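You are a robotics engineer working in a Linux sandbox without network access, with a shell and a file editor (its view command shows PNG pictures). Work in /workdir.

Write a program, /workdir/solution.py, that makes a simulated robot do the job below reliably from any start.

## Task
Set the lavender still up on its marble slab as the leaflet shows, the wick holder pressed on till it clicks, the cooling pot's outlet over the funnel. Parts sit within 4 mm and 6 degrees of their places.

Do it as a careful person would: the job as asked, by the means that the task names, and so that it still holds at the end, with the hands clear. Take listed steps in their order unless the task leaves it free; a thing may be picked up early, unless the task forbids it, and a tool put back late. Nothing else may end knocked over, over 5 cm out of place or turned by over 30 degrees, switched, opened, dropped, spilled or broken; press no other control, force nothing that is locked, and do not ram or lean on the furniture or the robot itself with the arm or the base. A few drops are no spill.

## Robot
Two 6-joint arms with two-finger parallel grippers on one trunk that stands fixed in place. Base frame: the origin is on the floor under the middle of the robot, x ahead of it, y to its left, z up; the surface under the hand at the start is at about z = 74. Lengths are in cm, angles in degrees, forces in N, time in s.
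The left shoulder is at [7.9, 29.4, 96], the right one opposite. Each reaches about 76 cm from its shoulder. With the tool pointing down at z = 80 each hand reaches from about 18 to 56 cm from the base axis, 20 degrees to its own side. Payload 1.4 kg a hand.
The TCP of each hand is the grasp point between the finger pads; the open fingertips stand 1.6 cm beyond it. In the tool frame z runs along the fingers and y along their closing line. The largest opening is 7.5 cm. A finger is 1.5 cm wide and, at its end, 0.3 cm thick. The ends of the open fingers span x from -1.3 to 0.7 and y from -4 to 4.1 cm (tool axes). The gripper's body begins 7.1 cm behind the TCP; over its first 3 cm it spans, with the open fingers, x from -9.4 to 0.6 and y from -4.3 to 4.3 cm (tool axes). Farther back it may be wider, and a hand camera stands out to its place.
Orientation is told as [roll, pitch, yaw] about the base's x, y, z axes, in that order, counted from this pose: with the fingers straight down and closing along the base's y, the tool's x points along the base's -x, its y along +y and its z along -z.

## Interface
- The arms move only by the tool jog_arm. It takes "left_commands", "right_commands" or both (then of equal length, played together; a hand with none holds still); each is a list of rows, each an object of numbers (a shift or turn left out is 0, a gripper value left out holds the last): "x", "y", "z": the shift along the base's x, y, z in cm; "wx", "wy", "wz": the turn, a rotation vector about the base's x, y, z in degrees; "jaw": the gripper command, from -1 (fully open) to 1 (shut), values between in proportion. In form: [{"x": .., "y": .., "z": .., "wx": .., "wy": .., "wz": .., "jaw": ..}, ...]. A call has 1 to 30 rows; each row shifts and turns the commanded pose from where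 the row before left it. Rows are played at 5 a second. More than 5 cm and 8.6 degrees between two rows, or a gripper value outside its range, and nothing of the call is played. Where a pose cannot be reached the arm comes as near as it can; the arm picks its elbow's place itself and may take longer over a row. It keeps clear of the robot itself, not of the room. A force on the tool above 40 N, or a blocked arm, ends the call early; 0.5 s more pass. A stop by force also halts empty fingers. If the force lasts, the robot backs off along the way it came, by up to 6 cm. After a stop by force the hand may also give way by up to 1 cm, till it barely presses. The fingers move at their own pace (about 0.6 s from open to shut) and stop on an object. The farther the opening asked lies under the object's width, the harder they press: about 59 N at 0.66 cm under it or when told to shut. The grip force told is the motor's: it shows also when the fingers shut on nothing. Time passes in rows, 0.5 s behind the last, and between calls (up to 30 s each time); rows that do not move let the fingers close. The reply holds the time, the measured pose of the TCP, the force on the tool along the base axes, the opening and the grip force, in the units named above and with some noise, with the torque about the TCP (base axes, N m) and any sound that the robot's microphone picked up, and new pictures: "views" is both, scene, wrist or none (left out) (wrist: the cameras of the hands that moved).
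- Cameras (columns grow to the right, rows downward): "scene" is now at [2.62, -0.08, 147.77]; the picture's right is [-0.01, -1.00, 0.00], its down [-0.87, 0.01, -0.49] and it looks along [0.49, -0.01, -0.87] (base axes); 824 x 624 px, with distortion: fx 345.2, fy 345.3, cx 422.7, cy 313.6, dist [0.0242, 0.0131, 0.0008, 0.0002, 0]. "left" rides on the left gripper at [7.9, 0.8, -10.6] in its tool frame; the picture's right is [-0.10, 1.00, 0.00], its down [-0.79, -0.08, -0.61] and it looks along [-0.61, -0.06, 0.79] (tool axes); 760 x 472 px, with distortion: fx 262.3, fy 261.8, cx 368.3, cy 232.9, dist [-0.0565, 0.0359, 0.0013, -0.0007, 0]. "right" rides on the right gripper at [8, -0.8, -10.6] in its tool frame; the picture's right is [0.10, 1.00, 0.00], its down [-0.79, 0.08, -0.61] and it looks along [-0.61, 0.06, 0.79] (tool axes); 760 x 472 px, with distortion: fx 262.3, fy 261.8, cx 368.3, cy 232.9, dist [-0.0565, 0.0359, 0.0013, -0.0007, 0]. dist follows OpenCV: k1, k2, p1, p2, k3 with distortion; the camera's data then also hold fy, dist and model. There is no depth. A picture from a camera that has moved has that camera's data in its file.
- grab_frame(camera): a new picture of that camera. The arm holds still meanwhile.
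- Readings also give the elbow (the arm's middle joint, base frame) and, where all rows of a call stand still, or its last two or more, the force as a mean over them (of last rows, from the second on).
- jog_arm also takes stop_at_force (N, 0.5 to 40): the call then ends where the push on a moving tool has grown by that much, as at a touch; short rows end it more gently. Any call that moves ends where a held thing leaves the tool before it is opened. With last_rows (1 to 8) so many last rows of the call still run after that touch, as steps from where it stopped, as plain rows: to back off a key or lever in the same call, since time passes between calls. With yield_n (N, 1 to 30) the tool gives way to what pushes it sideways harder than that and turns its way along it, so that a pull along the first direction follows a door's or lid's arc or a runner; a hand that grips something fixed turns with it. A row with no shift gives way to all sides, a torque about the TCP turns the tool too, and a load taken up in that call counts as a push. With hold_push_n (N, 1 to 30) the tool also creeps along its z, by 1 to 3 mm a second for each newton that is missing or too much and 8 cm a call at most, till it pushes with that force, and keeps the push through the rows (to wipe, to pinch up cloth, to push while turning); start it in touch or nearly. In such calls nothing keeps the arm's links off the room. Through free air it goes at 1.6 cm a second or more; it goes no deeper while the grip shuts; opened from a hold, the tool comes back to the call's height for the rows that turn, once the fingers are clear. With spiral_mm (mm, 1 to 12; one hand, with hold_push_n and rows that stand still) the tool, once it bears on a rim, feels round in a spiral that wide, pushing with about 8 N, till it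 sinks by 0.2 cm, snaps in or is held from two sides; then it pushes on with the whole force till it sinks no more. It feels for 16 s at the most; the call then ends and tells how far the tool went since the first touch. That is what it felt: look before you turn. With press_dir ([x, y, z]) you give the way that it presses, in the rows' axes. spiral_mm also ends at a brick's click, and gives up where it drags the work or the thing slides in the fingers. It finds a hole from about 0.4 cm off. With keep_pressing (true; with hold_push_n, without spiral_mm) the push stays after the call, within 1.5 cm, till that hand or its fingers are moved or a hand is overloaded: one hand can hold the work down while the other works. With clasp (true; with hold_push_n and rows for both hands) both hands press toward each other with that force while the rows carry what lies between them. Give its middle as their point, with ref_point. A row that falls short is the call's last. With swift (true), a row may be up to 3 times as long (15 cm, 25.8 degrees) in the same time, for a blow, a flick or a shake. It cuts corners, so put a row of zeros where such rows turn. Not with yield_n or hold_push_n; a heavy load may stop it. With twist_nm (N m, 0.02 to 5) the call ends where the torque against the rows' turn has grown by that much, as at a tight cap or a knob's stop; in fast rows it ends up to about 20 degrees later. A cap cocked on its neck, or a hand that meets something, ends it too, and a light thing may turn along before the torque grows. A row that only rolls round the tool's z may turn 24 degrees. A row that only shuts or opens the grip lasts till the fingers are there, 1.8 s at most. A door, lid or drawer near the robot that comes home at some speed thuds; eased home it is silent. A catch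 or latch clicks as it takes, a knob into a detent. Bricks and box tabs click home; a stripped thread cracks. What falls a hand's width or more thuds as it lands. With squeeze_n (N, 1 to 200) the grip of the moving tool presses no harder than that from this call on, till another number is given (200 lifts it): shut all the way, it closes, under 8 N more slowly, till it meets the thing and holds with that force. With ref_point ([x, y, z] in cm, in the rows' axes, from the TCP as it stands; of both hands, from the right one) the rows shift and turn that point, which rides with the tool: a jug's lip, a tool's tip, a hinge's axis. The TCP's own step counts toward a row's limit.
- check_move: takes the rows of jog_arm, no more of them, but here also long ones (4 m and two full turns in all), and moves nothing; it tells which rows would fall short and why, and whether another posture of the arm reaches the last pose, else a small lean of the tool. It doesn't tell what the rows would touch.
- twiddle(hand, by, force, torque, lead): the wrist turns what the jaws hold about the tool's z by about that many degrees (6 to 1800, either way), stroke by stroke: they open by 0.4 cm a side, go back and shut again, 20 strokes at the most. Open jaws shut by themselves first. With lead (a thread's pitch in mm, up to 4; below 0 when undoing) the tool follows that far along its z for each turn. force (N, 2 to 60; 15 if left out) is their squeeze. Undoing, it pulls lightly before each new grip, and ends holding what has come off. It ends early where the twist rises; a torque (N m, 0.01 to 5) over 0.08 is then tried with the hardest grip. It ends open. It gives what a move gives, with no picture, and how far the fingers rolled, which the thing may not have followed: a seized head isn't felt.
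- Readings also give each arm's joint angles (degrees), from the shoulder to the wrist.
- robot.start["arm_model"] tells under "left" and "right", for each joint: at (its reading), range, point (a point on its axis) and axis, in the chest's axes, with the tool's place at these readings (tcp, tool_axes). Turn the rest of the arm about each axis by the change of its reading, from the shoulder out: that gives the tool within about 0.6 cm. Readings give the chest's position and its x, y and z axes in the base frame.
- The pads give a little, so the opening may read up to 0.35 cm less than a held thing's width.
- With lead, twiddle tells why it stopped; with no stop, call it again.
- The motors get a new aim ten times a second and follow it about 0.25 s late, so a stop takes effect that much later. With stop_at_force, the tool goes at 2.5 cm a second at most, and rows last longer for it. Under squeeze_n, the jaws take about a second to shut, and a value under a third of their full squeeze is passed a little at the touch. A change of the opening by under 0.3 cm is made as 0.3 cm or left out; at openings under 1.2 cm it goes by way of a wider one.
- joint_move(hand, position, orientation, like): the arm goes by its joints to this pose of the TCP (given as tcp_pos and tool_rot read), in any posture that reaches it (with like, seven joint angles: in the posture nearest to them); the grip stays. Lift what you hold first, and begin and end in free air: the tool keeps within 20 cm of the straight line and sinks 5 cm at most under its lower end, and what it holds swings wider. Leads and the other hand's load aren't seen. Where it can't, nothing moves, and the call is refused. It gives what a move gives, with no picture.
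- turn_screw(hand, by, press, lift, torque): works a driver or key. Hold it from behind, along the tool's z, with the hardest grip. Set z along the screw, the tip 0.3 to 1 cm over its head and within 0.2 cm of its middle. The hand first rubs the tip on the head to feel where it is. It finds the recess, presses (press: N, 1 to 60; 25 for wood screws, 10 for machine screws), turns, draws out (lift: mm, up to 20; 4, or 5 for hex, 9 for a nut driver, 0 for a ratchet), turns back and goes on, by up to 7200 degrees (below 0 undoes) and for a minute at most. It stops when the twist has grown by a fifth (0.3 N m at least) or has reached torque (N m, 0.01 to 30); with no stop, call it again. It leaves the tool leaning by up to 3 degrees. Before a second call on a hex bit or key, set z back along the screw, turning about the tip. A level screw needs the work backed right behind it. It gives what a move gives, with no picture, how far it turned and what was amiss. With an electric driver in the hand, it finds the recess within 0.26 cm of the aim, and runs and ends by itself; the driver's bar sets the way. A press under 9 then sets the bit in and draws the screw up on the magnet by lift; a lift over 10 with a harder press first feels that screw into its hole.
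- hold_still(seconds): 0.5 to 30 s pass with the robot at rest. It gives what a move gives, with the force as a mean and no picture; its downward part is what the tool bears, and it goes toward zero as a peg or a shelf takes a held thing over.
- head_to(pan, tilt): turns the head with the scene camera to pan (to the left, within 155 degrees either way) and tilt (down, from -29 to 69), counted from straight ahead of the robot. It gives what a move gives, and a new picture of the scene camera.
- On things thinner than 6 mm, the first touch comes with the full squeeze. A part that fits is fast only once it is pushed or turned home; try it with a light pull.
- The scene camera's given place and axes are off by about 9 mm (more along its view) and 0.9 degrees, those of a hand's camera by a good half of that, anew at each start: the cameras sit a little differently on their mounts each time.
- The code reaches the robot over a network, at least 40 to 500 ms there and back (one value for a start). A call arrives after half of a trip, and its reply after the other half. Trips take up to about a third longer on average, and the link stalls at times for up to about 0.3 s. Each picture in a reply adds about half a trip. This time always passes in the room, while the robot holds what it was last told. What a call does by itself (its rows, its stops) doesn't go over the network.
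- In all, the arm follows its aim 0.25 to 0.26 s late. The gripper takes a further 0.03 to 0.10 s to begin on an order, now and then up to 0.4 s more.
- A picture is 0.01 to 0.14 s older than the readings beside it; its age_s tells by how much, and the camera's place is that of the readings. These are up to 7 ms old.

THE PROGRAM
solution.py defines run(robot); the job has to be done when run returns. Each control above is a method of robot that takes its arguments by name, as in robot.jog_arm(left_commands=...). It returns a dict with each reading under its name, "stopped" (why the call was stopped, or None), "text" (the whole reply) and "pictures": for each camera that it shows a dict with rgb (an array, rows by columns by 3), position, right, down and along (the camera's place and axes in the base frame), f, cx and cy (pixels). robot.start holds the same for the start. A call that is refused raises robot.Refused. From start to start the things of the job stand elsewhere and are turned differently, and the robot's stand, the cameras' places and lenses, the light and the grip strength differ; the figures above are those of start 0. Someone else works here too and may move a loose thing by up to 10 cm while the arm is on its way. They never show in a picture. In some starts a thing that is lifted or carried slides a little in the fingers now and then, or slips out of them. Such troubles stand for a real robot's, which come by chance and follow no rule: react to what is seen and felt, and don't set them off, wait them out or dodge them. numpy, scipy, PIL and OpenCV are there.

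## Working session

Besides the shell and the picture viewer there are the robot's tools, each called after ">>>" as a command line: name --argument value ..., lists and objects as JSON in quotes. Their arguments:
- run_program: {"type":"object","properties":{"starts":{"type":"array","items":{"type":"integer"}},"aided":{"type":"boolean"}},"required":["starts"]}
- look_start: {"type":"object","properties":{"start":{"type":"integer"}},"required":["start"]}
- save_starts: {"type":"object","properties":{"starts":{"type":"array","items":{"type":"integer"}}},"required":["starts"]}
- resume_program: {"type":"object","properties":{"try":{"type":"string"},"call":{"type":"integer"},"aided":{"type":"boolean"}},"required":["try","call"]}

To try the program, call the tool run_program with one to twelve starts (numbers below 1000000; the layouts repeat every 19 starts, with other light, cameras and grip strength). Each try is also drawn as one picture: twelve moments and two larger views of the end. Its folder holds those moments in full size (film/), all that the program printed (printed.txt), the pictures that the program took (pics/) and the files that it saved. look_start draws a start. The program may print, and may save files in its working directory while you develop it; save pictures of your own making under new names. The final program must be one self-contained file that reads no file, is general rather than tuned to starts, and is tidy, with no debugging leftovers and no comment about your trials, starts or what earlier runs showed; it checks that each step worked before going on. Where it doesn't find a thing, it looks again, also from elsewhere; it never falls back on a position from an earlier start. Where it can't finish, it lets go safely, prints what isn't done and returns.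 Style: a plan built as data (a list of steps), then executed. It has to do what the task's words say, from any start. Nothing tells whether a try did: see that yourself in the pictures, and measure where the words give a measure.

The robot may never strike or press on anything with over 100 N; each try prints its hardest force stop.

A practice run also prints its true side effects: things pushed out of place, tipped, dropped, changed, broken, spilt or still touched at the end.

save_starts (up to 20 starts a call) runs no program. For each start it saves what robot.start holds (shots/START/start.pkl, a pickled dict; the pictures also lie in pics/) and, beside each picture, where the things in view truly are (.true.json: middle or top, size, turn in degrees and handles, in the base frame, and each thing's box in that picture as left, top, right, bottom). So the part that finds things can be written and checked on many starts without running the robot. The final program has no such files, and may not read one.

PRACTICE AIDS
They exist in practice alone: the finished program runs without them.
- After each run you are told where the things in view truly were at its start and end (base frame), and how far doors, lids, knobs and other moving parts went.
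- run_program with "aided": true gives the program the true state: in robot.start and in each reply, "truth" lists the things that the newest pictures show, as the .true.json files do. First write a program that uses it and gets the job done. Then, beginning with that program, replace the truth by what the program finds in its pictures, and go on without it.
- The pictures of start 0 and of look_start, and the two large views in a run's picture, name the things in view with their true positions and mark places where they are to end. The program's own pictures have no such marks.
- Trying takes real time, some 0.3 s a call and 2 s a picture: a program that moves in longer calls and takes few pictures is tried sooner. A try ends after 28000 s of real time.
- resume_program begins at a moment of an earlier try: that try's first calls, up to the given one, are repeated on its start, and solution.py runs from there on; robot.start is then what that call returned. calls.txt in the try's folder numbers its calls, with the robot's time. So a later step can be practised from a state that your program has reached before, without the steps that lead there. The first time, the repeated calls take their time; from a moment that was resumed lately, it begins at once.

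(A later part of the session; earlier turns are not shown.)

```bash
cd /workdir/dev; cat src/60_control.py src/70_plan.py; sed -n 44,62p src/20_arm.py
```

```text
# -------------------------------------------------------------------------------- arm control

# Degrees by which each joint trails its command, and how that grows with the N m that it bears.
FRICTION_LAG = np.array([0.365, 0.4, 0.6, 1.05, 1.01, 0.79])
LAG_PER_MOMENT = np.array([0, 0.135, 0.079, 0.13, 0, 0])
SAG_PER_MOMENT = np.array([0, -0.029, -0.04, -0.025, 0, 0])
STICTION = np.array([0.12, 0.06, 0.18, 0.1, 0.09, 0.06])
# The share of its last shortfall by which a joint falls short again when it goes on the same way.
PERSISTENCE = np.array([0.3, 0.55, 0.2, 0, 0, 0.2])
STIFFNESS = np.radians([80, 80, 80, 10, 10, 10])
JITTER = np.array([0.125, 0.096, 0.165, 0.112, 0.177, 0.104])
COMMAND_NOISE = spreads(0.07, 0.13)
ROW_KEYS = ("x", "y", "z", "wx", "wy", "wz")


class Arm:
    """Drives one arm to joint readings, leading each joint by the lag of its friction and its load."""

    def __init__(self, robot, scene, hand):
        self.robot, self.scene, self.hand, self.linkage = robot, scene, hand, LINKAGES[hand]
        self.sense, self.short, self.lag, self.clicked = np.zeros(6), np.zeros(6), FRICTION_LAG, False
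        self.read(robot.start)
        self.command = self.joints
        self.bear(0)

    @property
    def tool(self):
        return self.scene.frame(self.hand)

    def bear(self, load, point=PAD, doubt=0.0):
        """Sets the weight in N that hangs on a point of the tool; below 0, the tool presses down.

        While there is doubt about it, it is learned from how far the moves fall short.
        """
        self.load, self.load_point, self.load_variance = load, point, doubt ** 2

    def give(self, joints):
        """The degrees by which each joint has to be led for each newton of load."""
        point = apply(self.linkage.tool(joints), self.load_point)[0]
        return np.degrees(self.linkage.jacobian(joints, point)[2]) / 100 / STIFFNESS

    def read(self, reply):
        axes = Rotation.from_euler("xyz", reply[self.hand + "_tool_rot"], degrees=True).as_matrix()
        self.joints = self.linkage.solve(pose(reply[self.hand + "_tcp_pos"], axes @ POINTING_DOWN))
        self.reply, self.opening = reply, reply[self.hand + "_gripper_width"]
        self.clicked |= any(sound in str(reply.get("heard")) for sound in ("snap", "click"))
        self.scene.moved(self.hand, self.joints, self.sense)
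        self.scene.openings[self.hand] = self.opening

    def jog(self, rows, **options):
        self.read(self.robot.jog_arm(**{self.hand + "_commands": rows}, **options))
        if self.reply["stopped"]:
            self.command = self.joints
            raise Trouble(self.reply["stopped"])
        if "out of reach" in self.reply["text"]:
            reply = self.reply
            self.catch_up()
            self.reply = reply

    def catch_up(self):
        """Gives the last command anew: a row that falls short changes it, and so does a stop of either arm."""
        tool = self.linkage.tool(self.command)
        turn = Rotation.from_matrix(tool[:3, :3] @ POINTING_DOWN).as_euler("xyz", degrees=True)
        with suppress(self.robot.Refused):
            self.read(self.robot.joint_move(hand=self.hand, position=tool[:3, 3].tolist(), orientation=turn.tolist(),
                                            like=np.insert(self.command, 2, 0).tolist()))

    def look(self):
        self.jog([{"z": 0.0}], views="wrist")

    def set_opening(self, opening, **options):
        self.jog([{"jaw": jaw_for(opening)}], **options)

    def lead(self, posture, moving=True):
        """The command that brings the joints to a posture."""
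        moments, bent = self.linkage.weight_moments(posture), self.load * self.give(posture)
        lag = self.lag + LAG_PER_MOMENT * abs(moments - bent * STIFFNESS)
        lead = SAG_PER_MOMENT * moments + bent + self.sense * lag * np.where(moving, 1, 0.25)
        return np.clip(posture + lead, JOINT_LOW, JOINT_HIGH)

    def play(self, commands, opening=None, look=False):
        """Plays one row for each command, comes to rest and, if asked, takes a picture."""
        tools, rows = self.linkage.tool(np.array([self.command, *commands])), []
        for start, end in zip(tools, tools[1:]):
            motion = motion_between(start, end) * np.repeat([1, np.degrees(1)], 3)
            count = int(max(norm(motion[:3]) / 4.9, norm(motion[3:]) / 8.4)) + 1
            rows += [dict(zip(ROW_KEYS, map(float, motion / count))) for _ in range(count)]
        rows += [{"z": 0.0}] * (1 + look)
        if opening is not None:
            rows[0]["jaw"] = jaw_for(opening)
        self.command = commands[-1]
        for begin in range(0, len(rows), 30):
            self.jog(rows[begin:begin + 30], **({"views": "wrist"} if look and begin + 30 >= len(rows) else {}))

    def push(self, posture, forces, point):
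        """Presses straight down with a point of the tool, one force a row, on what it rests on in that posture."""
        commands = []
        for force in forces:
            self.bear(-force, point)
            commands.append(self.lead(posture))
        self.play(commands)

    def follow(self, postures, **options):
        """Goes through postures, one a row, and learns the load from how far the joints fall short."""
        moving = abs(postures - self.joints).max(0) > 0.04
        commands, last = [], self.joints
        for posture in postures:
            self.sense = np.clip(self.sense + (posture - last) / 0.05, -1, 1)
            commands.append(self.lead(posture, moving))
            last = posture
        self.play(commands, **options)
        self.short, give = np.clip((last - self.joints) * self.sense * moving, -0.25, 0.6), self.give(last)
        gain = self.load_variance * give * moving * (abs(self.sense) == 1) / (2 * JITTER) ** 2
        self.load += gain @ (last - self.joints) / (1 + gain @ give)
        self.load_variance /= 1 + gain @ give

    def travel(self, waypoints, speed, **options):
        """Goes through postures in free air, easing into and out of each, and learns the joints' lag."""
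        postures = []
        for start, end in zip(waypoints, waypoints[1:]):
            tools = self.linkage.tool(np.linspace(start, end, 9))
            turn = Rotation.from_matrix(tools[1:, :3, :3] @ tools[:-1, :3, :3].swapaxes(1, 2)).magnitude()
            steps = np.maximum(norm(np.diff(tools[:, :3, 3], axis=0)) / 4.4, np.degrees(turn) / 7.6)
            along = np.r_[0, np.cumsum(np.maximum(steps, abs(end - start).max() / 80) + 1e-9)] / speed
            strides = np.r_[0.5, np.ones(max(int(np.ceil(along[-1] - 1.4)), 0)), 0.65, 0.25]
            shares = np.interp(np.cumsum(strides) / strides.sum() * along[-1], along, np.linspace(0, 1, 9))
            postures += list(start + shares[:, None] * (end - start))
        self.follow(np.array(postures), **options)
        self.lag = self.lag + 0.12 * (abs(end - start) > 2) * np.clip((end - self.joints) * self.sense, -0.5, 0.5)

    def posture(self, tool):
        joints = self.scene.posture(self.hand, tool)
        if joint_room(joints) < 0:
            raise Trouble(f"out of the {self.hand} arm's reach")
        return joints

    def glide(self, *tools, stride=1.3, **options):
        """Moves the tool along straight lines through poses, `stride` cm a row at most."""
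        postures, start = [], self.linkage.tool(self.joints)
        for tool in tools:
            motion = motion_between(start, self.linkage.tool(self.posture(tool)))
            count = int(max(norm(motion[:3]) / stride, np.degrees(norm(motion[3:])) / 5)) + 1
            postures += [self.linkage.solve(nudged(start, motion * (k + 1) / count)) for k in range(count)]
            start = nudged(start, motion)
        postures.insert(-1, 0.7 * postures[-1] + 0.3 * ([self.joints] + postures)[-2])
        self.follow(np.array(postures), **options)

    def trim(self, tool, point, weights, tolerance, tries=4):
        """Brings a point that rides with the tool to its goal, moving as few joints as will do.

        Each joint that moves adds its own jitter. Returns the weighted error that is left.
        """
        for attempt in range(tries + 1):
            now = self.tool @ pose(point)
            error = motion_between(now, tool @ pose(point)) * weights
            if norm(error) < tolerance or attempt == tries:
                break
            used = np.array(list(product((0, 1), repeat=6)))
            slopes = self.linkage.jacobian(self.joints, now[:3, 3]) * weights[:, None] * used[:, None]
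            steps = np.linalg.pinv(slopes) @ error * used
            inverse = np.linalg.inv(self.linkage.jacobian(self.joints, self.tool[:3, 3]))
            noise = np.diag(JITTER ** 2) + inverse @ COMMAND_NOISE @ inverse.T
            risk = norm(error - np.einsum("nab,nb->na", slopes, steps)) ** 2 + np.einsum("nab,bc,nac->n", slopes, noise, slopes)
            risk += (0.012 * norm(steps) ** 2) ** 2
            if risk.argmin() == 0:
                break
            step = steps[risk.argmin()]
            step -= self.scene.errors[self.hand][BACKLASH] * (np.sign(step) - self.sense) * (step != 0)
            step += np.sign(step) * (STICTION + PERSISTENCE * self.short * (step * self.sense > 0))
            self.follow(self.joints + np.array([[0.6], [1]]) * step)
        return norm(error)


def jaw_for(opening):
    return float(np.clip(1 - 2 * opening / WIDEST, -1, 1))


# ----------------------------------------------------------------------------------- planning

FAR = 4.0
TRAVEL_GAP = 2.6
PACE = np.array([0.2, 0.2, 0.16, 0.13, 0.13, 0.13])
TRUNK = Part("black", [Block("black", (-12, -46, 70), (17.3, 46, 87)), Block("black", (-6, -7, 87), (7, 7, 155)),
                       *(rod("black", (6, 30 * side, 87), (6, 30 * side, 100), 8.5) for side in SIDES.values())])
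PARKED = {hand: LINKAGES[hand].solve(pose((25, 48 * side, 100), aim(40.0 * side, 0.0))) for hand, side in SIDES.items()}
OTHER = {"left": "right", "right": "left"}


class Room:
    """What one arm has to keep clear of, with the opening and the load that it has."""

    def __init__(self, scene, hand, things, opening, load=np.zeros((0, 3)), other_posture=None):
        self.linkage, self.things, self.opening, self.load = LINKAGES[hand], things, opening, load
        self.bias, self.shift = scene.bias(hand, scene.postures[hand][0]), scene.errors[hand][BASE]
        self.setbacks = [apply(tool, 10 * np.eye(3)) for failed, tool in scene.setbacks if failed == hand]
        other = LINKAGES[OTHER[hand]]
        centres, radii = other.spheres(PARKED[OTHER[hand]] if other_posture is None else other_posture, WIDEST)
        self.other_arm = [(centre, radius + 2) for centre, radius in zip(centres, radii) if radius > 3]

    def gaps(self, joints):
        """The spheres' centres at these readings, and how far each is from touching anything."""
        centres, radii = self.linkage.spheres(joints + self.bias, self.opening, self.load)
        centres += self.shift
        points, size = centres.reshape(-1, 3), np.tile(radii, len(joints))
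        gap = np.minimum(points[:, 2] - TABLE - size, FAR)
        for part, frame in self.things:
            near = norm(points - apply(frame, part.middle)) < part.radius + size + FAR
            if near.any():
                gap[near] = np.minimum(gap[near], part.distance(local(frame, points[near])) - size[near])
        for centre, radius in self.other_arm:
            gap = np.minimum(gap, norm(points - centre) - radius - size)
        gap = gap.reshape(centres.shape[:2])
        count = len(radii) - self.linkage.limb_count
        hand = centres[:, :count]
        own = [TRUNK.distance(hand.reshape(-1, 3)).reshape(-1, count)]
        own += [norm(hand - centres[:, k, None]) - radii[k] + 1 for k in range(count, count + 8)]
        gap[:, :count] = np.minimum(gap[:, :count], np.min(own, axis=0) - radii[:count])
        return centres, gap

    def awkwardness(self, tools, lifts, care=1.0, axial=False):
        """How ill the arm is placed at tool poses and drawn back from them; infinite where it can't be there."""
        spare, slant = np.inf, 180 - lean(tools)
        for along_fingers in (False, True)[:1 + axial]:
            ways = pose(-self.shift) @ drawn_back(tools[..., None, :, :], np.array(lifts), along_fingers)
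            joints = self.linkage.solve(ways) - self.bias
            spare = np.minimum(spare, joint_room(joints).min(-1))
        bend = joints[..., 2].min(-1) - JOINT_LOW[2]
        cost = 3 * np.exp(-abs(spare) / 9) + 4 * np.exp(-abs(bend) / 14) + 0.5 * (slant / 50) ** 2
        cost += sum(2.5 * np.exp(-norm(apply(tools, 10 * np.eye(3)) - marks).max(-1) / 3) for marks in self.setbacks)
        cost = np.where((spare > 2.5 * care) & (slant < 92), cost, np.inf)
        within = np.isfinite(cost)
        if within.any():
            gaps = self.gaps(joints[within].reshape(-1, 6))[1].reshape(within.sum(), len(lifts), -1).min(1)
            fingers, rest = np.split(gaps, [2 * len(self.linkage.finger)], axis=1)
            rest = rest.min(1)
            blocked = (fingers.min(1) < 0.08 * care) | (rest < 0.4 * care)
            cramped = 0.1 * np.exp(-abs(fingers) / 0.4).sum(1) + 5 * np.exp(-abs(rest) / 1.1) + 5 * np.exp(-abs(rest) / 0.3)
            cost[within] += np.where(blocked, np.inf, cramped)
        return cost

    def route(self, start, goal, random):
        """Waypoints from one posture to another by a lazily checked road map, and a safe speed."""
        ends = np.array([start, goal])
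        end_centres, end_gaps = self.gaps(ends)

        def clear(postures):
            centres, gap = self.gaps(postures)
            away = norm(centres[:, None] - end_centres)
            return (gap >= np.minimum((end_gaps - 0.25 + 0.1 * margin * away).min(1), margin)).all(1)

        def passable(a, b):
            return clear(np.linspace(a, b, int(abs(b - a) @ PACE * 2) + 3)[1:-1]).all()

        margin = TRAVEL_GAP
        if passable(start, goal):
            return ends, 1.0
        lifts = self.linkage.solve(raised(self.linkage.tool(ends)[:, None], np.array([3, 6, 10, 15, 21, 28])))
        for count, spread, margin in ((50, 0.6, TRAVEL_GAP), (160, 1.0, 1.9), (300, 1.5, 1.2)):
            strays = start + random.uniform(-0.1, 1.1, (count, 1)) * (goal - start)
            strays += spread * random.normal((0, -12, -5, 8, 0, 0), (14, 18, 20, 22, 14, 20), (count, 6))
            nodes = np.vstack([lifts.reshape(-1, 6), strays])
            nodes = nodes[joint_room(nodes) > 2]
            nodes = np.vstack([ends, nodes[clear(nodes)]])
            cost, checked = norm((nodes[:, None] - nodes) * PACE) + 1.0, set()
            cost[0, 1] = cost[1, 0] = np.inf
            for _ in range(120):
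                length, before = dijkstra(cost, indices=0, return_predecessors=True)
                if np.isinf(length[1]):
                    break
                path = [1]
                while path[0] != 0:
                    path.insert(0, before[path[0]])
                for a, b in zip(path, path[1:]):
                    if (a, b) not in checked and not passable(nodes[a], nodes[b]):
                        cost[a, b] = cost[b, a] = np.inf
                        break
                    checked.add((a, b))
                else:
                    return nodes[path], margin / TRAVEL_GAP
        raise Trouble("no free way for the arm")
        self.pivots = self.base + [(0, 0, 0), (2, 0, 0), (2, 0, 26.4), (26.5, 0, 32.4), (33.9, 0, 32.4), (33.9, 0, 32.4)]
        self.axes = np.array([(0, 0, -side), (0, 1, 0), (0, 1, 0), (0, 1, 0), (0, 0, side), (-side, 0, 0)], float)
        self.tip = pose(self.base + (50.53, 0, 28), np.array([[0, 0, 1], [0, 1, 0], [-1, 0, 0.0]]))
        self.limbs = [(1, [(2, 0, z, 5) for z in (8, 14, 20)] + [(2, 0, 26.4, 6.5)]),
                      (2, [(x, 0, 32.4, 4.2) for x in (4, 9, 14, 18, 22, 26.5)]),
                      (3, [(33.9, 0, 39.4, 4.7), (30, 0, 36, 3)]),
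                      (4, [(33.9, 0, 32.4, 4.0)])]
        camera = apply(MOUNTS[hand], np.array(list(product((-0.5, 0.5), (-0.5, 0.5), (-1.55, -0.55)))))
        stalk = np.linspace(camera.mean(0), (-2, 0, -13.5), 8)[1:]
        body = [(x, y, -8.4, 1.9) for x in (-1, -4.4, -7.8) for y in (-2.9, 0, 2.9)]
        self.hand = np.array(body + [(-4.4, 0, -11, 3.4), (-4.4, 0, -13.8, 3.4)]
                             + [(*point, 0.62) for point in np.vstack([camera, stalk])])
        self.finger = finger_spheres()
        self.limb_count = sum(len(rows) for _, rows in self.limbs)

    def frames(self, joints):
        """How each link has moved from the straight-ahead posture."""
        result, frame = [], np.eye(4)
        for pivot, axis, angle in zip(self.pivots, self.axes, np.moveaxis(joints - STRAIGHT_AHEAD, -1, 0)):
```

```bash
cd /workdir/dev; cat src/72_grips.py
```

```text
EASY, BEARABLE = 3.2, 8.0


@dataclass
class Transfer:
    """One way to take a part to a seat: the hand, its grip, and the tool's pose in the part's frame."""
    cost: float
    step: Step
    hand: str = ""
    grip: Grip = None
    tool: np.ndarray = None

    @property
    def axial(self):
        """Whether the hand comes and goes along its fingers, as for a fallen part, rather than straight down and up."""
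        return self.grip not in KIT[self.step.part].grips

    @property
    def rise(self):
        """How far the hand draws back from the part to be clear of it."""
        part = KIT[self.step.part]
        return max(min(part.radius + 1, 7) if self.axial else part.height - self.grip.tips + 2.2, 4.5)

    @property
    def lifts(self):
        """The heights above the seat at which the arm has to have room."""
        return 0, 1.5, max(self.step.approach, self.rise)


def seat(scene, step):
    """The pose that a part has when it sits in its seat."""
    if not step.onto:
        return standing(step.seat, step.turn) @ KIT[step.part].resting(*step.lie)
    at = apply(scene.frame(step.onto), np.array(step.seat))[0]
    if step.also:
        span = (apply(scene.frame(step.also), KIT[step.also].height * UP)[0] - at) * LEVEL
        return standing(at + (span - unit(span) * KIT[step.part].feet[1, 0]) / 2, heading(span))
    base = scene.frame("pipe rest" if step.onto == "pipe rest" else "slab")
    return standing(at, heading(base[:3, 0]) + step.turn)


@cache
def strangeness(part, hand, grip):
    """A cost for each tool pose of a grip: if it is meagre, and if its camera would miss the part's tip."""
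    cost = np.full(grip.tools.shape[:2], 2.0 * grip.meagre)
    for index in np.ndindex(cost.shape) if part.tip else ():
        eye, tip = grip.tools[index] @ MOUNTS[hand], np.array([part.tip], float)
        right, down, along = local(eye, tip)[0]
        in_view = abs(right) < 1.2 * along and -0.78 * along < down < 0.33 * along
        cost[index] += 1.5 * (not in_view or part.shapes[0].hides(tip, eye[:3, 3])[0])
    return cost


def stopovers(scene, name, random, lying=False):
    """Places where a part can be put down, upright or on its side, to be gripped anew."""
    if name == "pipe" and not lying:
        stops = [replace(PIPE_AT_REST, turn=turn) for turn in PIPE_TURNS if "pipe rest" in scene.things]
    else:
        stops = [Step(name, "", (x, y, TABLE), 0.3, turn=turn, lie=lie)
                 for x, y, turn in random.uniform((33, -35, 0), (58, 35, 360), (200, 3))
                 for lie in (KIT[name].lying if lying else [()])]
    for stop in stops:
        skin = apply(seat(scene, stop), KIT[name].skin)
        if all(other.distance(local(frame, skin)).min() > 2.5 for other, frame in scene.placed(name, stop.onto)):
            yield stop


def next_transfer(scene, step, random):
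    """The least awkward way to a part's seat where that is easy, else to the best stopover on the way.

    A fallen part that can't well be stood up is first laid down in a handier way.
    """
    part, others = KIT[step.part], scene.placed(step.part)

    def pose_at(place):
        return seat(scene, place) if place else scene.frame(step.part)

    @cache
    def costs(place, hand, grip, taking):
        way, frame = Transfer(np.inf, place or step, hand, grip), pose_at(place)
        room = Room(scene, hand, others + [(part, frame)], grip.opening)
        if taking:
            return room.awkwardness(frame @ grip.tools, (0, 1.5, way.rise), 0.3, way.axial) + strangeness(part, hand, grip)
        cost = room.awkwardness(frame @ grip.tools, way.lifts, axial=way.axial)
        return np.min([np.roll(cost, k, axis=1) for k in range(0, len(AZIMUTHS), max(part.period // 5, 1))], axis=0)

    def easiest(start, goal):
        ways = []
        for hand, grip in product(SIDES, part.fallen_grips if is_fallen(pose_at(start)) else part.grips):
            cost = costs(start, hand, grip, True)
            if np.isfinite(cost).any():
                cost = cost + costs(goal, hand, grip, False)
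            ways.append(Transfer(cost.min(), goal, hand, grip, grip.tools.reshape(-1, 4, 4)[cost.argmin()]))
        return min(ways, key=lambda way: way.cost)

    best = easiest(None, step)
    lowest, upright = best.cost, list(islice(stopovers(scene, step.part, random), 10))
    for stop in chain(upright, islice(stopovers(scene, step.part, random, lying=True), 40 * is_fallen(pose_at(None)))):
        if lowest < (BEARABLE if stop.lie else EASY):
            break
        leg, toll = easiest(None, stop), 2.0 if stop.lie else 0.7
        if leg.cost + toll < lowest:
            onward = min(easiest(stop, goal).cost for goal in [step] + upright * bool(stop.lie))
            if max(leg.cost, onward) + toll < lowest:
                best, lowest = leg, max(leg.cost, onward) + toll
    if np.isinf(lowest):
        raise Trouble(f"no arm can take the {step.part} to its place")
    return best


def lookouts(scene, spot, distance):
    """Hands and tool poses from which to look at a spot, the handiest first, with the ways to their cameras."""
    axes = aim(*np.meshgrid(np.arange(0, 360, 30.0), (0.0, 20.0, 40.0))).reshape(-1, 3, 3)
    ways = []
    for hand, (farther, toll) in product(SIDES, ((0, 0), (6, 2), (14, 4))):
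        tools = pose(spot - (distance + farther) * axes[..., 2], axes)
        for cost, tool in zip(Room(scene, hand, scene.placed(), WIDEST).awkwardness(tools, (0,)), tools):
            eye = (tool @ MOUNTS[hand])[:3, 3]
            if np.isfinite(cost):
                hidden = any(part.hides(local(frame, spot[None]), local(frame, eye))[0] for part, frame in scene.placed())
                ways.append((cost + toll + 8 * hidden, hand, tool, unit(eye - spot)))
    return [way[1:] for way in sorted(ways, key=first)]


class Landing:
    """The way of a held part down into a seat, at the yaw that suits the arm best as the part now hangs."""

    def __init__(self, arm, transfer):
        self.arm, self.scene, self.transfer, self.step = arm, arm.scene, transfer, transfer.step
        self.name, self.part = self.step.part, KIT[self.step.part]
        turns = standing((0, 0, 0), np.arange(0, 360.0, self.part.period or 5))
        tools = seat(self.scene, self.step) @ turns @ np.linalg.inv(self.scene.frames[self.name])
        room = Room(self.scene, arm.hand, self.scene.placed(self.name), transfer.grip.opening)
        costs = room.awkwardness(tools, transfer.lifts, 0.3, transfer.axial)
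        self.cost, self.turn, self.aside = costs.min(), turns[costs.argmin()], np.zeros(3)

    @property
    def goal(self):
        goal = seat(self.scene, self.step) @ self.turn
        if self.step.plumb:
            off = (apply(self.scene.frame("slab"), np.array(self.step.plumb))[0] - goal[:3, 3]) * LEVEL
            goal = pose(unit(off) * min(norm(off), 0.1)) @ goal
        return pose(self.aside) @ goal

    @property
    def height(self):
        """How far the part's highest foot is above its seat."""
        return (apply(self.scene.frame(self.name), self.part.feet) - apply(self.goal, self.part.feet))[:, 2].max()

    @property
    def foot(self):
        """The middle of the part's feet in the tool frame."""
        return apply(self.scene.frames[self.name], self.part.feet).mean(0)

    def tool(self, lift):
        return raised(self.goal, lift) @ np.linalg.inv(self.scene.frames[self.name])

    def trim(self, tool, upright, tolerance, tries):
        weights = np.r_[1, 1, upright, np.array([3, 3, 3 if self.part.period else 0.5]) + np.ptp(self.part.feet[:, 0]) / 3]
        self.arm.trim(tool, self.foot, weights, tolerance, tries)

    def poise(self, aside):
        """Holds the part just over the rim, so that the shoulder alone, the steadiest joint, takes it in.

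        It aims a little short, because the soft wrist lets a part that meets something slide outward.
        """
        arm = self.arm
        slopes = arm.linkage.jacobian(arm.joints, apply(arm.tool, self.foot)[0])[:3]
        yielding = slopes @ (slopes[2] / STIFFNESS)
        self.aside = aside - 0.06 * unit(yielding) * LEVEL
        entering = arm.posture(self.tool(self.step.depth - 0.2))
        entering[1] += 0.5 / slopes[2, 1]
        self.trim(self.scene.tool(arm.hand, entering), 0.45, 0.11, 4)

    def sink(self):
        """Lowers the part, past the rim in short steps that can't force it, till it is home or stuck."""
        stuck = 0
        for _ in range(12):
            height = self.height
            if height < 0.2 or stuck == 2 or (stuck and self.step.snug and height < self.step.entered):
                break
            if height < max(self.step.depth - 0.55, 0.62):
                self.arm.glide(self.tool(max(height - 2.2, 0)), stride=0.5)
            else:
                self.trim(self.tool(height - 0.5 - 0.2 * stuck * (not self.step.snug)), 1, 0, 1)
            stuck = stuck + 1 if self.height > height - (0.25 if self.step.snug else 0.12) else 0
```

```bash
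cd /workdir/dev; cat src/80_job.py
```

```text
# ------------------------------------------------------------------------------------ the job

# Tool poses from which the left hand surveys its side of the table: x, y, z, azimuth, pitch.
VANTAGES = [(38, 26, 101, -20, 10), (49, 40, 97, 35, 30), (43, 6, 99, -55, 35), (33, 22, 95, 25, -10)]
# The spaces that the arms keep out of as long as the slab or the leaflet has not been seen.
UNSEEN = {"slab": Part("table", [Block("table", (26, -60, TABLE), (90, 60, TABLE + 13))]),
          "leaflet": Part("table", [Block("table", (60, -45, TABLE), (90, 45, TABLE + 30))])}
# How far from the middle of its seat a part is lowered, try after try.
SEEKING = 0.22 * np.array([(0, 0, 0), (0, 0, 0), (-1, 0, 0), (1, 0, 0), (0, 1, 0), (0, -1, 0)])
SHOVED = spreads((1.0, 1.0, 0), (0, 0, 3))
JOSTLED = spreads(0.2, 1)
SETTLED = spreads(0.3, (5, 5, 2))
UPSET = spreads((0.7, 0.7, 0.25), (5, 5, 0))
# The forces of one press after another, and how each swells and ebbs from row to row.
PRESSES = (19, 25, 31, 37)
SWELL = np.r_[np.linspace(0.1, 1, 10), 1, 1, np.linspace(0.8, 0, 5)]
PATIENCE = 12


class Job:
    """Works through the plan with both arms, one at a time."""

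    def __init__(self, robot, plan):
        self.robot, self.plan, self.scene, self.random = robot, plan, Scene(), np.random.default_rng(0)
        self.arms = {hand: Arm(robot, self.scene, hand) for hand in SIDES}
        self.done, self.doubtful, self.transfer = [], set(), None
        self.lost, self.losses = {}, Counter()

    # Moving about.

    def held(self, arm):
        return next((name for name in self.scene.things if self.scene.carriers[name] == arm.hand), None)

    def room(self, arm, opening):
        held = self.held(arm)
        load = apply(self.scene.frames[held], KIT[held].skin) if held else np.zeros((0, 3))
        things = self.scene.placed(held) + [(UNSEEN[name], np.eye(4)) for name in self.scene.missing if name in UNSEEN]
        return Room(self.scene, arm.hand, things, opening, load, self.arms[OTHER[arm.hand]].joints)

    def go(self, arm, posture, opening=None, look=False):
        """Takes an arm, with what it holds, to a posture along a free route."""
        if not self.held(arm):
            arm.catch_up()
        route = self.room(arm, max(arm.opening, opening or 0)).route(arm.joints, posture, self.random)
        arm.travel(*route, opening=opening, look=look)

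    def park(self, arm):
        if abs(arm.joints - PARKED[arm.hand]).max() > 4:
            self.go(arm, PARKED[arm.hand])

    # Looking.

    def is_gone(self, name, found):
        """Whether a thing that ought to be in plain view is not there."""
        return found and found.outline.share > 0.6 and found.quality < 0.15 and self.scene.presence(name, found) < 0.2

    def lose(self, name, touched=False):
        """Forgets where a part is. One that was touched, or was lost before, may have fallen."""
        self.losses[name] += 1 + touched
        self.lost[name] = self.scene.frame(name)
        self.done = [step for step in self.done if step.part != name or step.clicks]
        for each in ("pipe", "pipe rest") if name in ("pipe", "pipe rest") else (name,):
            if each == name or not (self.scene.carriers[each] or each in self.built or is_fallen(self.scene.frame(each))):
                self.scene.lose(each)

    @property
    def built(self):
        return {name for step in self.done for name in (step.part, step.onto)}

    def study(self, arm, name, mishap=None):
        """Learns from the picture that came with the arm's last move; returns the named part's fit."""
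        camera = arm.hand + " camera"
        fits = self.scene.see(self.scene.view(camera, arm.reply["pictures"][arm.hand]), camera, name, mishap)
        for other in fits.keys() - self.built - {name, self.held(arm)}:
            if self.is_gone(other, fits[other]):
                self.lose(other)
        return fits.get(name)

    def sight(self, arm, name, mishap=None, touched=False):
        """Studies the last picture, which has to show the named part unless that is hidden."""
        found = self.study(arm, name, mishap)
        if found and found.quality < 0.2:
            self.lose(name, touched)
            raise Trouble(f"the {name} is not where it should be")

    def watch(self, arm, tilt=2.5):
        """Studies the last picture for how the held part lies in the fingers."""
        name, step = self.held(arm), self.transfer.step
        if not self.grips(arm):
            raise Trouble(f"the {name} has slipped out")
        twists = bool(KIT[name].period)
        self.scene.doubt(name, self.scene.slip(name, 0.1, 0.035, 0.5, 0.3, 2 * twists))
        self.study(arm, name, self.scene.slip(name, 0.5, (0.2, 0.1, 0.2), 9, tilt, 9 * twists))
        if step.onto in self.scene.missing:
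            raise Trouble(f"the {step.onto} has been moved")

    def search(self, camera, picture):
        """Looks all over a picture for the missing parts that stand on the table; returns the view."""
        scene, view = self.scene, self.scene.view(camera, picture)
        if scene.missing:
            known = {name: scene.frame(name) for name in scene.things}
            for name, frame in survey(view, scene.missing, known).items():
                scene.add(name, frame)
        scene.see(view, camera)
        return view

    def search_from_head(self):
        """Forgets the things that the head sees to be gone, and looks for all that are missing."""
        for arm in self.arms.values():
            self.park(arm)
        picture = self.robot.head_to(pan=0, tilt=57)["pictures"]["scene"]
        if "head" not in self.scene.frames:
            self.scene.put("head", View(picture).eye, spreads((0.7, 0.7, 0.9), 0.7))
        view = self.scene.view("head", picture)
        for name in [step.part for step in reversed(self.plan)]:
            if name in self.scene.things and self.is_gone(name, self.scene.try_fit(view, "head", name, JOSTLED)):
                self.lose(name, touched=name in self.built)
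        return self.search("head", picture)

    def peer(self, arm, tool):
        """The picture that an open hand takes at a pose; None if it has no room there."""
        self.park(self.arms[OTHER[arm.hand]])
        with suppress(Trouble):
            posture = arm.posture(tool)
            if self.room(arm, WIDEST).gaps(posture[None])[1].min() > TRAVEL_GAP:
                self.go(arm, posture, WIDEST, look=True)
                return arm.reply["pictures"][arm.hand]
        return None

    def tour(self):
        """Takes each hand to its vantages, and yields it with the pictures that it takes there."""
        for (hand, side), (x, y, z, azimuth, pitch) in product(SIDES.items(), VANTAGES):
            if picture := self.peer(self.arms[hand], pose((x, y * side, z), aim(float(azimuth * side), float(pitch)))):
                yield hand, picture

    def close_views(self, spot, distance):
        """Yields views of a spot from the handiest places, each from a new side."""
        sights = []
        for hand, tool, sight in lookouts(self.scene, spot, distance):
            if all(sight @ other < 0.82 for other in sights) and (picture := self.peer(self.arms[hand], tool)):
                sights.append(sight)
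                view = self.scene.view(hand + " camera", picture)
                self.scene.see(view, hand + " camera")
                yield view

    def leads(self, name, last, overview):
        """Yields the spots at which a lost part may be, the likeliest first."""
        yield from likely_spots(overview, name, last, self.scene.placed())[:12]
        yield apply(last, KIT[name].mark)[0]
        if "slab" in self.scene.things:
            yield from apply(self.scene.frame("slab"), np.array([(-10, 0, 2), (0, 0, 2), (10, 0, 2)]))
        for hand, picture in self.tour():
            yield from likely_spots(self.scene.view(hand + " camera", picture), name, last, self.scene.placed())[:1]

    def track_down(self, name, last, overview):
        """Looks closely at one spot after another, till it is plain where and how a lost part rests."""
        scene, tried, hunches = self.scene, [], [last, self.scene.frame(name)]
        scene.lose(name)
        for spot in self.leads(name, last, overview):
            if any(norm((spot - other)[:2]) < 4.5 for other in tried):
                continue
            tried.append(spot)
            views = list(islice(self.close_views(spot, 5.5 + 1.2 * KIT[name].radius), 2))
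            score, frame = recognise(views, name, spot, scene.placed(), hunches) if views else (0, None)
            if score > RECOGNISED:
                if frame[2, 3] < TABLE + 0.4 and lean(frame) < 7:
                    scene.add(name, standing((*frame[:2, 3], TABLE), heading(frame[:3, 0])))
                else:
                    scene.add(name, frame, spreads((0.6, 0.6, 0.2), 3))
                for view in views:
                    scene.check_yaws(view)
                return

    def find(self, needed):
        """Looks for the missing parts with the head, and then for the lost and needed ones with the hands."""
        def lacking():
            return needed & {*self.scene.missing, *(name for name, plain in self.scene.unsure.items() if plain < 0.12)}

        if set(self.scene.missing) - {"leaflet"}:
            overview = self.search_from_head()
            for name, last in list(self.lost.items()):
                if name not in LARGE and (self.losses[name] > 1 or name in self.scene.missing):
                    self.track_down(name, last, overview)
                if name in self.scene.things or name not in needed:
                    del self.lost[name]
        pictures = self.tour()
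        while lacking() and (seen := next(pictures, None)):
            self.search(seen[0] + " camera", seen[1])
        for name in needed.intersection(self.scene.missing):
            self.lost.setdefault(name, standing((45, 0, TABLE)))
            raise Trouble(f"the {name} is nowhere to be seen")

    def get_to_know(self):
        """Finds the parts, and the errors of each arm from how the table looks to its camera."""
        for arm in self.arms.values():
            self.scene.see_fingers(arm.hand, self.robot.start["pictures"][arm.hand])
        self.search_from_head()
        for hand, picture in self.tour():
            self.scene.see_fingers(hand, picture)
            self.search(hand + " camera", picture)

    # Taking and giving.

    def grips(self, arm):
        return arm.opening > self.transfer.grip.width / 2.5

    def pick(self, arm):
        """Lines the open hand up with the part by sight, grips it and lifts it."""
        transfer, scene = self.transfer, self.scene
        name, grip = transfer.step.part, transfer.grip
        part, planned = KIT[name], scene.frame(name)

        def tool(lift):
            return drawn_back(scene.frame(name) @ transfer.tool, lift, transfer.axial)

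        self.park(self.arms[OTHER[arm.hand]])
        self.go(arm, arm.posture(tool(transfer.rise)), grip.opening, look=True)
        scene.doubt(name, SHOVED)
        self.sight(arm, name)
        cost = self.room(arm, grip.opening).awkwardness(tool(0)[None], (0, 1.5, transfer.rise), 0.1, transfer.axial)
        if np.isinf(cost).any() or norm(apply(scene.frame(name), part.skin) - apply(planned, part.skin)).max() > 1.2:
            raise Trouble(f"the {name} stands elsewhere than it seemed")
        arm.glide(tool(transfer.rise - 1), tool(0.7), look=True)
        self.sight(arm, name, SHOVED)
        arm.glide(tool(0), stride=0.5)
        arm.trim(tool(0), PAD, np.array([1, 1.2, 0.8, 3, 3, 3]), 0.17, tries=3)
        arm.set_opening(0, squeeze_n=grip.squeeze)
        if not (self.grips(arm) and -0.5 < arm.opening - grip.width < 0.35):
            self.lose(name, touched=True)
            raise Trouble(f"the fingers did not close on the {name} as they should")
        scene.gripped(name, arm.hand, grip)
        self.doubtful.discard(name)
        arm.bear(part.weight, apply(scene.frames[name], part.middle)[0], doubt=0.25)
        arm.glide(raised(arm.tool, 1.2), raised(arm.tool, transfer.rise), look=True)
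        self.watch(arm, tilt=6)

    def carry(self, arm):
        """Takes the held part to above its seat; if it has shifted in the fingers on the way, plans anew."""
        step = self.transfer.step
        for _ in range(3):
            landing = Landing(arm, self.transfer)
            if np.isinf(landing.cost):
                raise Trouble(f"the {step.part} hangs so that it can't be put in its place")
            planned = landing.tool(0)
            self.go(arm, arm.posture(landing.tool(step.approach)), look=True)
            self.watch(arm)
            if norm(motion_between(planned, landing.tool(0)) * (1, 1, 1, 15, 15, 15)) < 1.3:
                break
        return landing

    def lower(self, arm, landing, aside):
        """Lines the held part up just above its seat and lowers it; tells whether it went in."""
        step = landing.step
        arm.glide(landing.tool(step.approach - 0.7), landing.tool(step.depth + 0.6), look=True)
        arm.bear(arm.load, arm.load_point)
        self.watch(arm)
        landing.poise(aside)
        landing.sink()
        arm.look()
        self.watch(arm)
        return self.press(arm, landing) if step.clicks else landing.height < step.entered

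    def press(self, arm, landing):
        """Presses the held part down and eases off again, harder each time, till it clicks."""
        resting, home, load = arm.joints, raised(arm.tool, -landing.height), arm.load
        for force in PRESSES:
            with suppress(Trouble):
                if not arm.clicked:
                    arm.push(resting, 3 + (force - 3) * SWELL, landing.foot)
        arm.bear(load)
        arm.follow(np.array([arm.posture(home) if arm.clicked else resting] * 2))
        return arm.clicked

    def place(self, arm):
        """Puts the held part into its seat, lets it go and looks at it.

        Where it doesn't go in, what it is to stand on may sit askew; then that step is done over.
        """
        landing = self.carry(arm)
        onto = landing.step.onto
        below = next((step for step in self.done if step.part == onto), None)
        for aside in SEEKING:
            if self.lower(arm, landing, aside):
                self.release(arm)
                return self.sight(arm, landing.name, SETTLED, touched=True)
            arm.glide(raised(arm.tool, landing.step.approach - 0.7 - landing.height), look=True)
            found = self.study(arm, onto, UPSET) if below else None
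            if found and self.is_gone(onto, found):
                self.lose(onto, touched=True)
            if below and not self.is_done(below):
                break
        if below:
            self.done.remove(below)
            self.doubtful.add(onto)
        raise Trouble(f"the {landing.name} does not go into its seat")

    def release(self, arm):
        """Lets the held part rest in its seat, opens and draws the hand up."""
        step = self.transfer.step
        self.scene.seated(step, seat(self.scene, step))
        if arm.load > 0.5:
            arm.push(arm.joints, np.linspace(-arm.load, 0, 4)[1:], arm.load_point)
        arm.bear(0)
        arm.set_opening(self.transfer.grip.opening)
        arm.glide(drawn_back(arm.tool, self.transfer.rise, self.transfer.axial), look=True)

    # Mishaps.

    def withdraw(self, arm):
        """Opens an empty hand, or one that can't help letting go, and lifts it as far as it easily goes."""
        if self.held(arm):
            self.lose(self.held(arm), touched=True)
        arm.bear(0)
        arm.set_opening(max(arm.opening, self.transfer.grip.opening))
        lifts = [raised(arm.tool, lift) for lift in (11, 8, 5, 3, 1.5)]
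        for tool in islice((tool for tool in lifts if joint_room(self.scene.posture(arm.hand, tool)) > 2), 1):
            arm.glide(tool)

    def set_down(self, arm):
        """Puts the held part on a free place, from where it can be gripped anew."""
        stops = [stop for lying in (False, True) for stop in islice(stopovers(self.scene, self.held(arm), self.random, lying), 30)]
        landings = [Landing(arm, replace(self.transfer, step=stop)) for stop in stops]
        if not landings:
            raise Trouble(f"there is no room for the {self.held(arm)}")
        self.transfer = min(landings, key=lambda landing: landing.cost + 5 * bool(landing.step.lie)).transfer
        arm.glide(raised(arm.tool, 1.5))
        self.place(arm)

    def recover(self):
        """Leaves the working hand empty and in free air."""
        arm = self.arms[self.transfer.hand]
        if not (self.held(arm) and self.grips(arm)):
            self.withdraw(arm)
        elif self.transfer.step.clicks and arm.clicked:
            self.release(arm)
        else:
            self.set_down(arm)
        self.transfer = None

    def leave(self):
        """Puts down what is still held, if need be just where it is, and takes the hands away."""
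        with suppress(Trouble):
            if self.transfer:
                self.recover()
        for arm in self.arms.values():
            with suppress(Trouble):
                if self.held(arm):
                    gap = apply(self.scene.frame(self.held(arm)), KIT[self.held(arm)].skin)[:, 2].min() - TABLE
                    with suppress(Trouble):
                        arm.jog([{"z": -gap / 20}] * 20, stop_at_force=15)
                    arm.catch_up()
                    self.withdraw(arm)
                self.park(arm)

    # The plan.

    def is_done(self, step):
        """Whether a part has clicked home or, for the others, sits upright in the middle of its seat."""
        if step.clicks:
            return any(arm.clicked for arm in self.arms.values())
        if {step.part, step.onto} - set(self.scene.things) or self.scene.carriers[step.part] or step.part in self.doubtful:
            return False
        frame, goal, part = self.scene.frame(step.part), seat(self.scene, step), KIT[step.part]
        turn = wrapped(heading(frame[:3, 0]) - heading(goal[:3, 0]), part.period or 1)
        off = apply(frame, part.feet) - apply(goal, part.feet)
        return norm(off[:, :2]).max() < 0.38 and abs(off[:, 2]).max() < 0.35 and max(lean(frame), abs(turn)) < 4.5

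    @property
    def to_do(self):
        return [step for step in self.plan if step not in self.done]

    def attempt(self, step):
        """Takes the part of a step to its seat or a stopover, from wherever it is by now."""
        if self.transfer:
            self.recover()
        if not self.is_done(step):
            self.find({step.part, step.onto})
        if step != self.to_do[0]:
            return
        if not self.is_done(step):
            self.transfer = next_transfer(self.scene, step, self.random)
            self.pick(self.arms[self.transfer.hand])
            self.place(self.arms[self.transfer.hand])
            self.transfer = None
        if self.is_done(step):
            self.done.append(step)
            for arm in self.arms.values():
                arm.clicked = False

    def carry_out(self):
        """Does the steps in their order, and goes on to the next only when one is seen to be done."""
        attempts = Counter()
        while self.to_do:
            step = self.to_do[0]
            attempts[step] += 1
            if attempts[step] > PATIENCE:
                raise Trouble(f"the {step.part} does not get to its place")
            try:
                self.attempt(step)
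                if not self.to_do:
                    self.search_from_head()
            except Trouble as trouble:
                print(f"Trouble with the {step.part}: {trouble}.")


def run(robot):
    job = Job(robot, PLAN)
    try:
        job.get_to_know()
        job.carry_out()
    except (Trouble, robot.Refused, np.linalg.LinAlgError) as trouble:
        print(f"Stopped: {trouble}.")
        job.leave()
    undone = [f"{step.part} onto {step.onto}" for step in job.to_do]
    print("Not done: " + ", ".join(undone) + "." if undone else "The still is set up.")
```

```bash
cd /workdir/dev; ls; ls /workdir/runs/ | tail -12; cat lg.py t31.py tr.py sv.py sz.py; cat /workdir/runs/035_start37/printed.txt | tail -30
```

```text
__pycache__
acc.py
build.sh
bund.py
cal1.pkl
cmd.pkl
dp.pkl
dropper.py
ed.py
eh.pkl
exp1.py
exp2.py
exp3.py
exp4.py
exp5.py
exp6.py
exp7.py
exp8.py
exp9.py
ey.pkl
ey2.pkl
fake.out
fake.py
fb.py
feas.py
ff.py
ff2.py
fing.py
fol.pkl
fr.py
fs.py
full.py
full_a.pkl
full_b.pkl
full_c.pkl
full_d.pkl
full_e.pkl
full_f.pkl
full_g.pkl
full_h.pkl
full_i.pkl
full_j.pkl
full_k.pkl
fv.py
fz.py
heads.py
held.py
kb.py
kb2.pkl
kb2.py
kin0.py
kit0.txt
kit1.txt
kit2.txt
kit3.txt
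kit4.txt
kit5.txt
kit6.txt
kit7.txt
kit8.txt
kit9.txt
kitfit.py
kp.py
lay.py
leaf.pkl
leaf2.pkl
lens.py
lg.py
lib0.py
lib1.py
logger.py
mask_0_left.npy
mask_0_right.npy
mask_10_left.npy
mask_10_right.npy
mask_3_left.npy
mask_3_right.npy
miss.py
mk5.py
mk9.py
mode
ov.py
p8.py
rp.py
run_cap.py
sh1.py
sh2.py
sh3.py
sh4.py
sh5.py
sh6.py
side.py
sideplan.pkl
sideplan.py
sr.py
src
src_v1
src_v2
src_v3
src_v4
src_v5
src_v6
src_v7
stiff.py
still.py
sv.py
sz.py
t.py
t10.py
t11.py
t12.py
t13.py
t14.pkl
t14.py
t15.py
t16.py
t17.py
t18.py
t19.py
t2.py
t20.py
t21.py
t22.py
t23.py
t24.py
t25.py
t26.py
t27.py
t28.py
t29.py
t3.py
t30.py
t31.py
t32.py
t33.py
t34.py
t35.py
t36.py
t37.py
t38.py
t39.py
t4.py
t40.py
t41.py
t42.py
t43.py
t44.py
t5.py
t6.py
t7.py
t8.py
t9.py
top.py
tr.py
v1.py
v5.pkl
v9.pkl
var1.log
var1.sh
var2.log
var2.sh
var3.log
var3.sh
vis0.py
030_start14
031_start31
032_start31
033_start31
034_start31
035_start29
035_start32
035_start33
035_start34
035_start35
035_start36
035_start37
from kitfit import *
import glob
def load(run):
    f=open(glob.glob(f'/workdir/runs/{run}/log.pkl')[0],'rb'); E=[]
    while True:
        try: E.append(pickle.load(f))
        except Exception: return E
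def pic(e):
    p=dict(e[4]); p['rgb']=cv2.imdecode(p['rgb'],1); return p
def centre(n,F):
    k=KIT[n]; c={'pot':(1.93,0,3.75),'pipe':(6.75,0,4.75),'pipe rest':(6.75,-2.5,3.24),'slab':(0,0,1)}.get(n,(0,0,k.height/2)); return apply(F,np.array(c,float))[0]
def world_yaw(E):
    """yaw of the belief's frame against the true one, from the parts at the first pick"""
    T={}
    for e in E:
        if e[0]=='see':
            T={**e[9],**T}; F=e[8]
            if e[2]=='wick holder': break
    N=[n for n in T if n in F and n not in('leaflet','burner','wick holder')]
    if len(N)<3: return np.eye(3)
    A=np.array([centre(n,F[n])[:2]@[1,1j] for n in N]); B=np.array([np.array(T[n]['centre'][:2])@[1,1j] for n in N])
    for _ in range(2):
        r=np.vdot(A-A.mean(),B-B.mean()); r/=abs(r); k=abs((A-A.mean())*r-B+B.mean())<1.5; A,B=(A[k],B[k]) if k.sum()>2 else (A,B)
    return about(UP,np.degrees(np.angle(r)))
def show(E,lo=0,hi=9999,calls=True):
    W=world_yaw(E)
    for e in E:
        if not lo<=e[1]<=hi: continue
        if e[0]=='call' and calls:
            _,n,step,name,k,r,T,rt,_,stack=e; h=k.get('hand') or ('left' if 'left_commands' in k else 'right'); rows=k.get(h+'_commands',[])
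            extra=[l for l in r['text'].split('\n') if not re.match(r'(time|left_|right_|chest|head pan|picture|left joints|right joints|stops so far)',l)]
            print(f'{n} t{r["time"]:.0f} r{rt:.0f} {stack.split("/",1)[-1]} {len(rows)}r',{a:b for a,b in k.items() if a in('hold_push_n','squeeze_n')} or '',np.array(r[h+'_tcp_pos']),'F',np.round(r[h+'_ft_force']),'w',r[h+'_gripper_width'],' '.join(extra)[:300])
        if e[0]=='see':
            _,n,step,cam,p,before,doubts,Q,F,T,stack=e; o=f'   see{n} '+' '.join(f'{a[:3]}{q*100:.0f}'+(f'/{s:.0f}' if s>6 else '') for a,(q,s,sh) in Q.items() if sh>.3 or a==step)
            st=next((s for s in PLAN if s.part==step),None)
            if st and step in T and step in F:
                ref=st.onto if st.onto in T and 'place' in stack else 'slab'
                if ref in T:
                    tr=np.array(T[step]['centre'])-T[ref]['centre']; es=W@(centre(step,F[step])-centre(ref,F[ref])); o+=f' | true-{ref[:3]} {tr} err {es-tr} tilt {T[step].get("tilt")}/{lean(F[step]):.1f}'
            print(o)
        if e[0]=='follow' and calls and e[3]['load']!=e[3]['load0']: print(f"   load {e[3]['load']:.2f}")
        if e[0]=='plan': t=e[3]; print(f'PLAN {e[2]} onto {t.step.onto} {t.hand} cost {t.cost:.1f} pitch {np.degrees(np.arccos(-t.tool[2,2])):.0f}')
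        if e[0]=='print': print('PRINT',e[3])
if __name__=='__main__':
    show(load(sys.argv[1]),*[int(a) for a in sys.argv[2:]])
from lg import *
np.set_printoptions(precision=2,suppress=True,linewidth=220)
def trace(run,lo,hi):
    E=load(run); W=world_yaw(E); W=np.eye(3); R=np.eye(3); calls={e[1]:e for e in E if e[0]=='call'}
    for e in E:
        if not lo<=e[1]<=hi: continue
        if e[0]=='plan': t=e[3]; print(f'PLAN {e[2]} onto {t.step.onto} {t.hand} cost {t.cost:.1f} pitch {np.degrees(np.arccos(-t.tool[2,2])):.0f}')
        if e[0]=='print': print('PRINT',e[3])
        if e[0]=='follow' and 'place' in e[3]['stack']:
            d=e[3]; L=LINKAGES[d['h']]; R=about(UP,L.side*d['q'][0]); tip=lambda q:apply(L.tool(q),PAD+(0,0,1.5))[0]
            print(f"{e[1]} {d['stack'].split('place/')[-1].replace('lower/','')[:14]:14} joints {''.join(str(j) for j in range(6) if abs(d['goal']-d['q0'])[j]>.04):6} want",R@(tip(d['goal'])-tip(d['q0'])),'got',R@(tip(d['q'])-tip(d['q0'])),'res',(d['q']-d['goal'])[1:4],'w',calls[e[1]][5][d['h']+'_gripper_width'])
        if e[0]=='see' and 'place' in e[10]:
            _,n,step,cam,p,before,doubts,Q,F,T,stack=e; a=step; b=next(s.onto for s in PLAN if s.part==a)
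            if a in T and b in T and a in F and b in F:
                tr=np.array(T[a]['centre'])-T[b]['centre']; es=centre(a,F[a])-centre(b,F[b]); print(f'    see q {Q.get(a,(0,))[0]:.2f} {Q.get(b,(0,))[0]:.2f} true',R@tr,'est',R@es,f"tilt {T[a].get('tilt')}/{lean(F[a]):.1f} base {T[b].get('tilt')}/{lean(F[b]):.1f}")
if __name__=='__main__': trace(sys.argv[1],int(sys.argv[2]),int(sys.argv[3]))
"""changes of the truth over a run"""
from lg import *
E=load(sys.argv[1]); last={}; names=sys.argv[2:]
for e in E:
    if e[0]=='plan': t=e[3]
    if e[0]=='print': print(e[1],e[3][:90])
    if e[0]=='see':
        for a,T in e[9].items():
            if names and a not in names: continue
            v=(np.array(T['centre']),T['yaw'],T.get('tilt',0))
            if a in last and (a!=e[2] or names) and (norm(v[0]-last[a][0][0])>.25 or abs(v[2]-last[a][0][2])>2 or abs(wrapped(v[1]-last[a][0][1]))>3): print(f'{last[a][1]}..{e[1]} during {e[2]}: {a}',*last[a][0],'->',*v)
            last[a]=(v,e[1])
from lg import *
def draw(e,names=None,crop=None,k=1.0):
    p=pic(e); v=View(p); F=e[8]; v.eye=F[e[3]]; im=(255*(p['rgb']/255)**.75).astype('uint8'); im=cv2.resize(im,None,fx=k,fy=k,interpolation=cv2.INTER_CUBIC)
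    if e[3]!='head': h=e[3].split()[0]; v.mask_fingers(F[h],pickle.loads(e[5]).openings[h])
    for n in F:
        if n in KIT and (names is None or n in names):
            o=Outline(v,KIT[n],F[n],[(KIT[m],F[m]) for m in F if m in KIT and m!=n])
            if len(o.rows):
                for q in o.drawn(F[n])[0]: cv2.circle(im,tuple(int(x) for x in ((q+.5)*k-.5)*16),12,(0,255,0),-1,cv2.LINE_AA,4)
    if crop: im=im[int(crop[1]*k):int(crop[3]*k),int(crop[0]*k):int(crop[2]*k)]
    im=np.ascontiguousarray(im[::-1,::-1] if e[3]!='head' else im); cv2.putText(im,f'{e[1]} {e[2]}',(5,18),0,.55,(255,255,0),1); return im
if __name__=='__main__':
    ims=[]; C={}
    for a in sys.argv[1:]:
        run,ns=a.split(':'); E=load(run)
        for n in ns.split(','):
            for e in E:
                if e[0]=='see' and e[1]==int(n.rstrip('wn')): ims.append(cv2.resize(draw(e,() if 'n' in n else None),(560,420),interpolation=cv2.INTER_AREA) if 'w' in n or e[3]=='head' else draw(e,() if 'n' in n else None,crop=(168,40,568,340),k=1.4))
    save('../pics/a.png',ims,3 if len(ims)>4 else 2)
from sv import *
def zoom(e,name,dots=True,n=370):
    sc=pickle.loads(e[5]); p=pic(e); v=View(p); F=e[8]; v.eye=F[e[3]]
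    if e[3]!='head': h=e[3].split()[0]; v.mask_fingers(F[h],sc.openings[h])
    im=overlay(v,KIT[name],F[name],[(KIT[m],F[m]) for m in F if m in KIT and m!=name],n,dots); cv2.putText(im,f'{e[1]} {e[7].get(name,(0,))[0]:.2f}',(5,18),0,.55,(255,255,0),1); return im
if __name__=='__main__':
    ims=[]
    for a in sys.argv[2:]:
        run,ns=a.split(':'); E=load(run)
        for n in ns.split(','):
            ims+=[zoom(e,sys.argv[1],'n' not in n) for e in E if e[0]=='see' and e[1]==int(n.rstrip('n'))]
    save('../pics/a.png',ims,4)
[143] Trouble with the dome: the held thing left the tool (practice).
[177] Trouble with the flask: the held thing left the tool (practice).
[364] Trouble with the thermometer: the thermometer does not go into its seat.
[365] Trouble with the pipe: the thermometer hangs so that it can't be put in its place.
[366] Trouble with the pipe: the thermometer hangs so that it can't be put in its place.
[367] Trouble with the pipe: the thermometer hangs so that it can't be put in its place.
[368] Trouble with the pipe: the thermometer hangs so that it can't be put in its place.
[369] Trouble with the pipe: the thermometer hangs so that it can't be put in its place.
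[370] Trouble with the pipe: the thermometer hangs so that it can't be put in its place.
[371] Trouble with the pipe: the thermometer hangs so that it can't be put in its place.
[372] Trouble with the pipe: the thermometer hangs so that it can't be put in its place.
[373] Trouble with the pipe: the thermometer hangs so that it can't be put in its place.
[374] Trouble with the pipe: the thermometer hangs so that it can't be put in its place.
[375] Trouble with the pipe: the thermometer hangs so that it can't be put in its place.
[375] Stopped: the pipe does not get to its place.
[382] Not done: pipe onto dome, thermometer onto pipe.
calls 382 sim 975.6 real 4787
```

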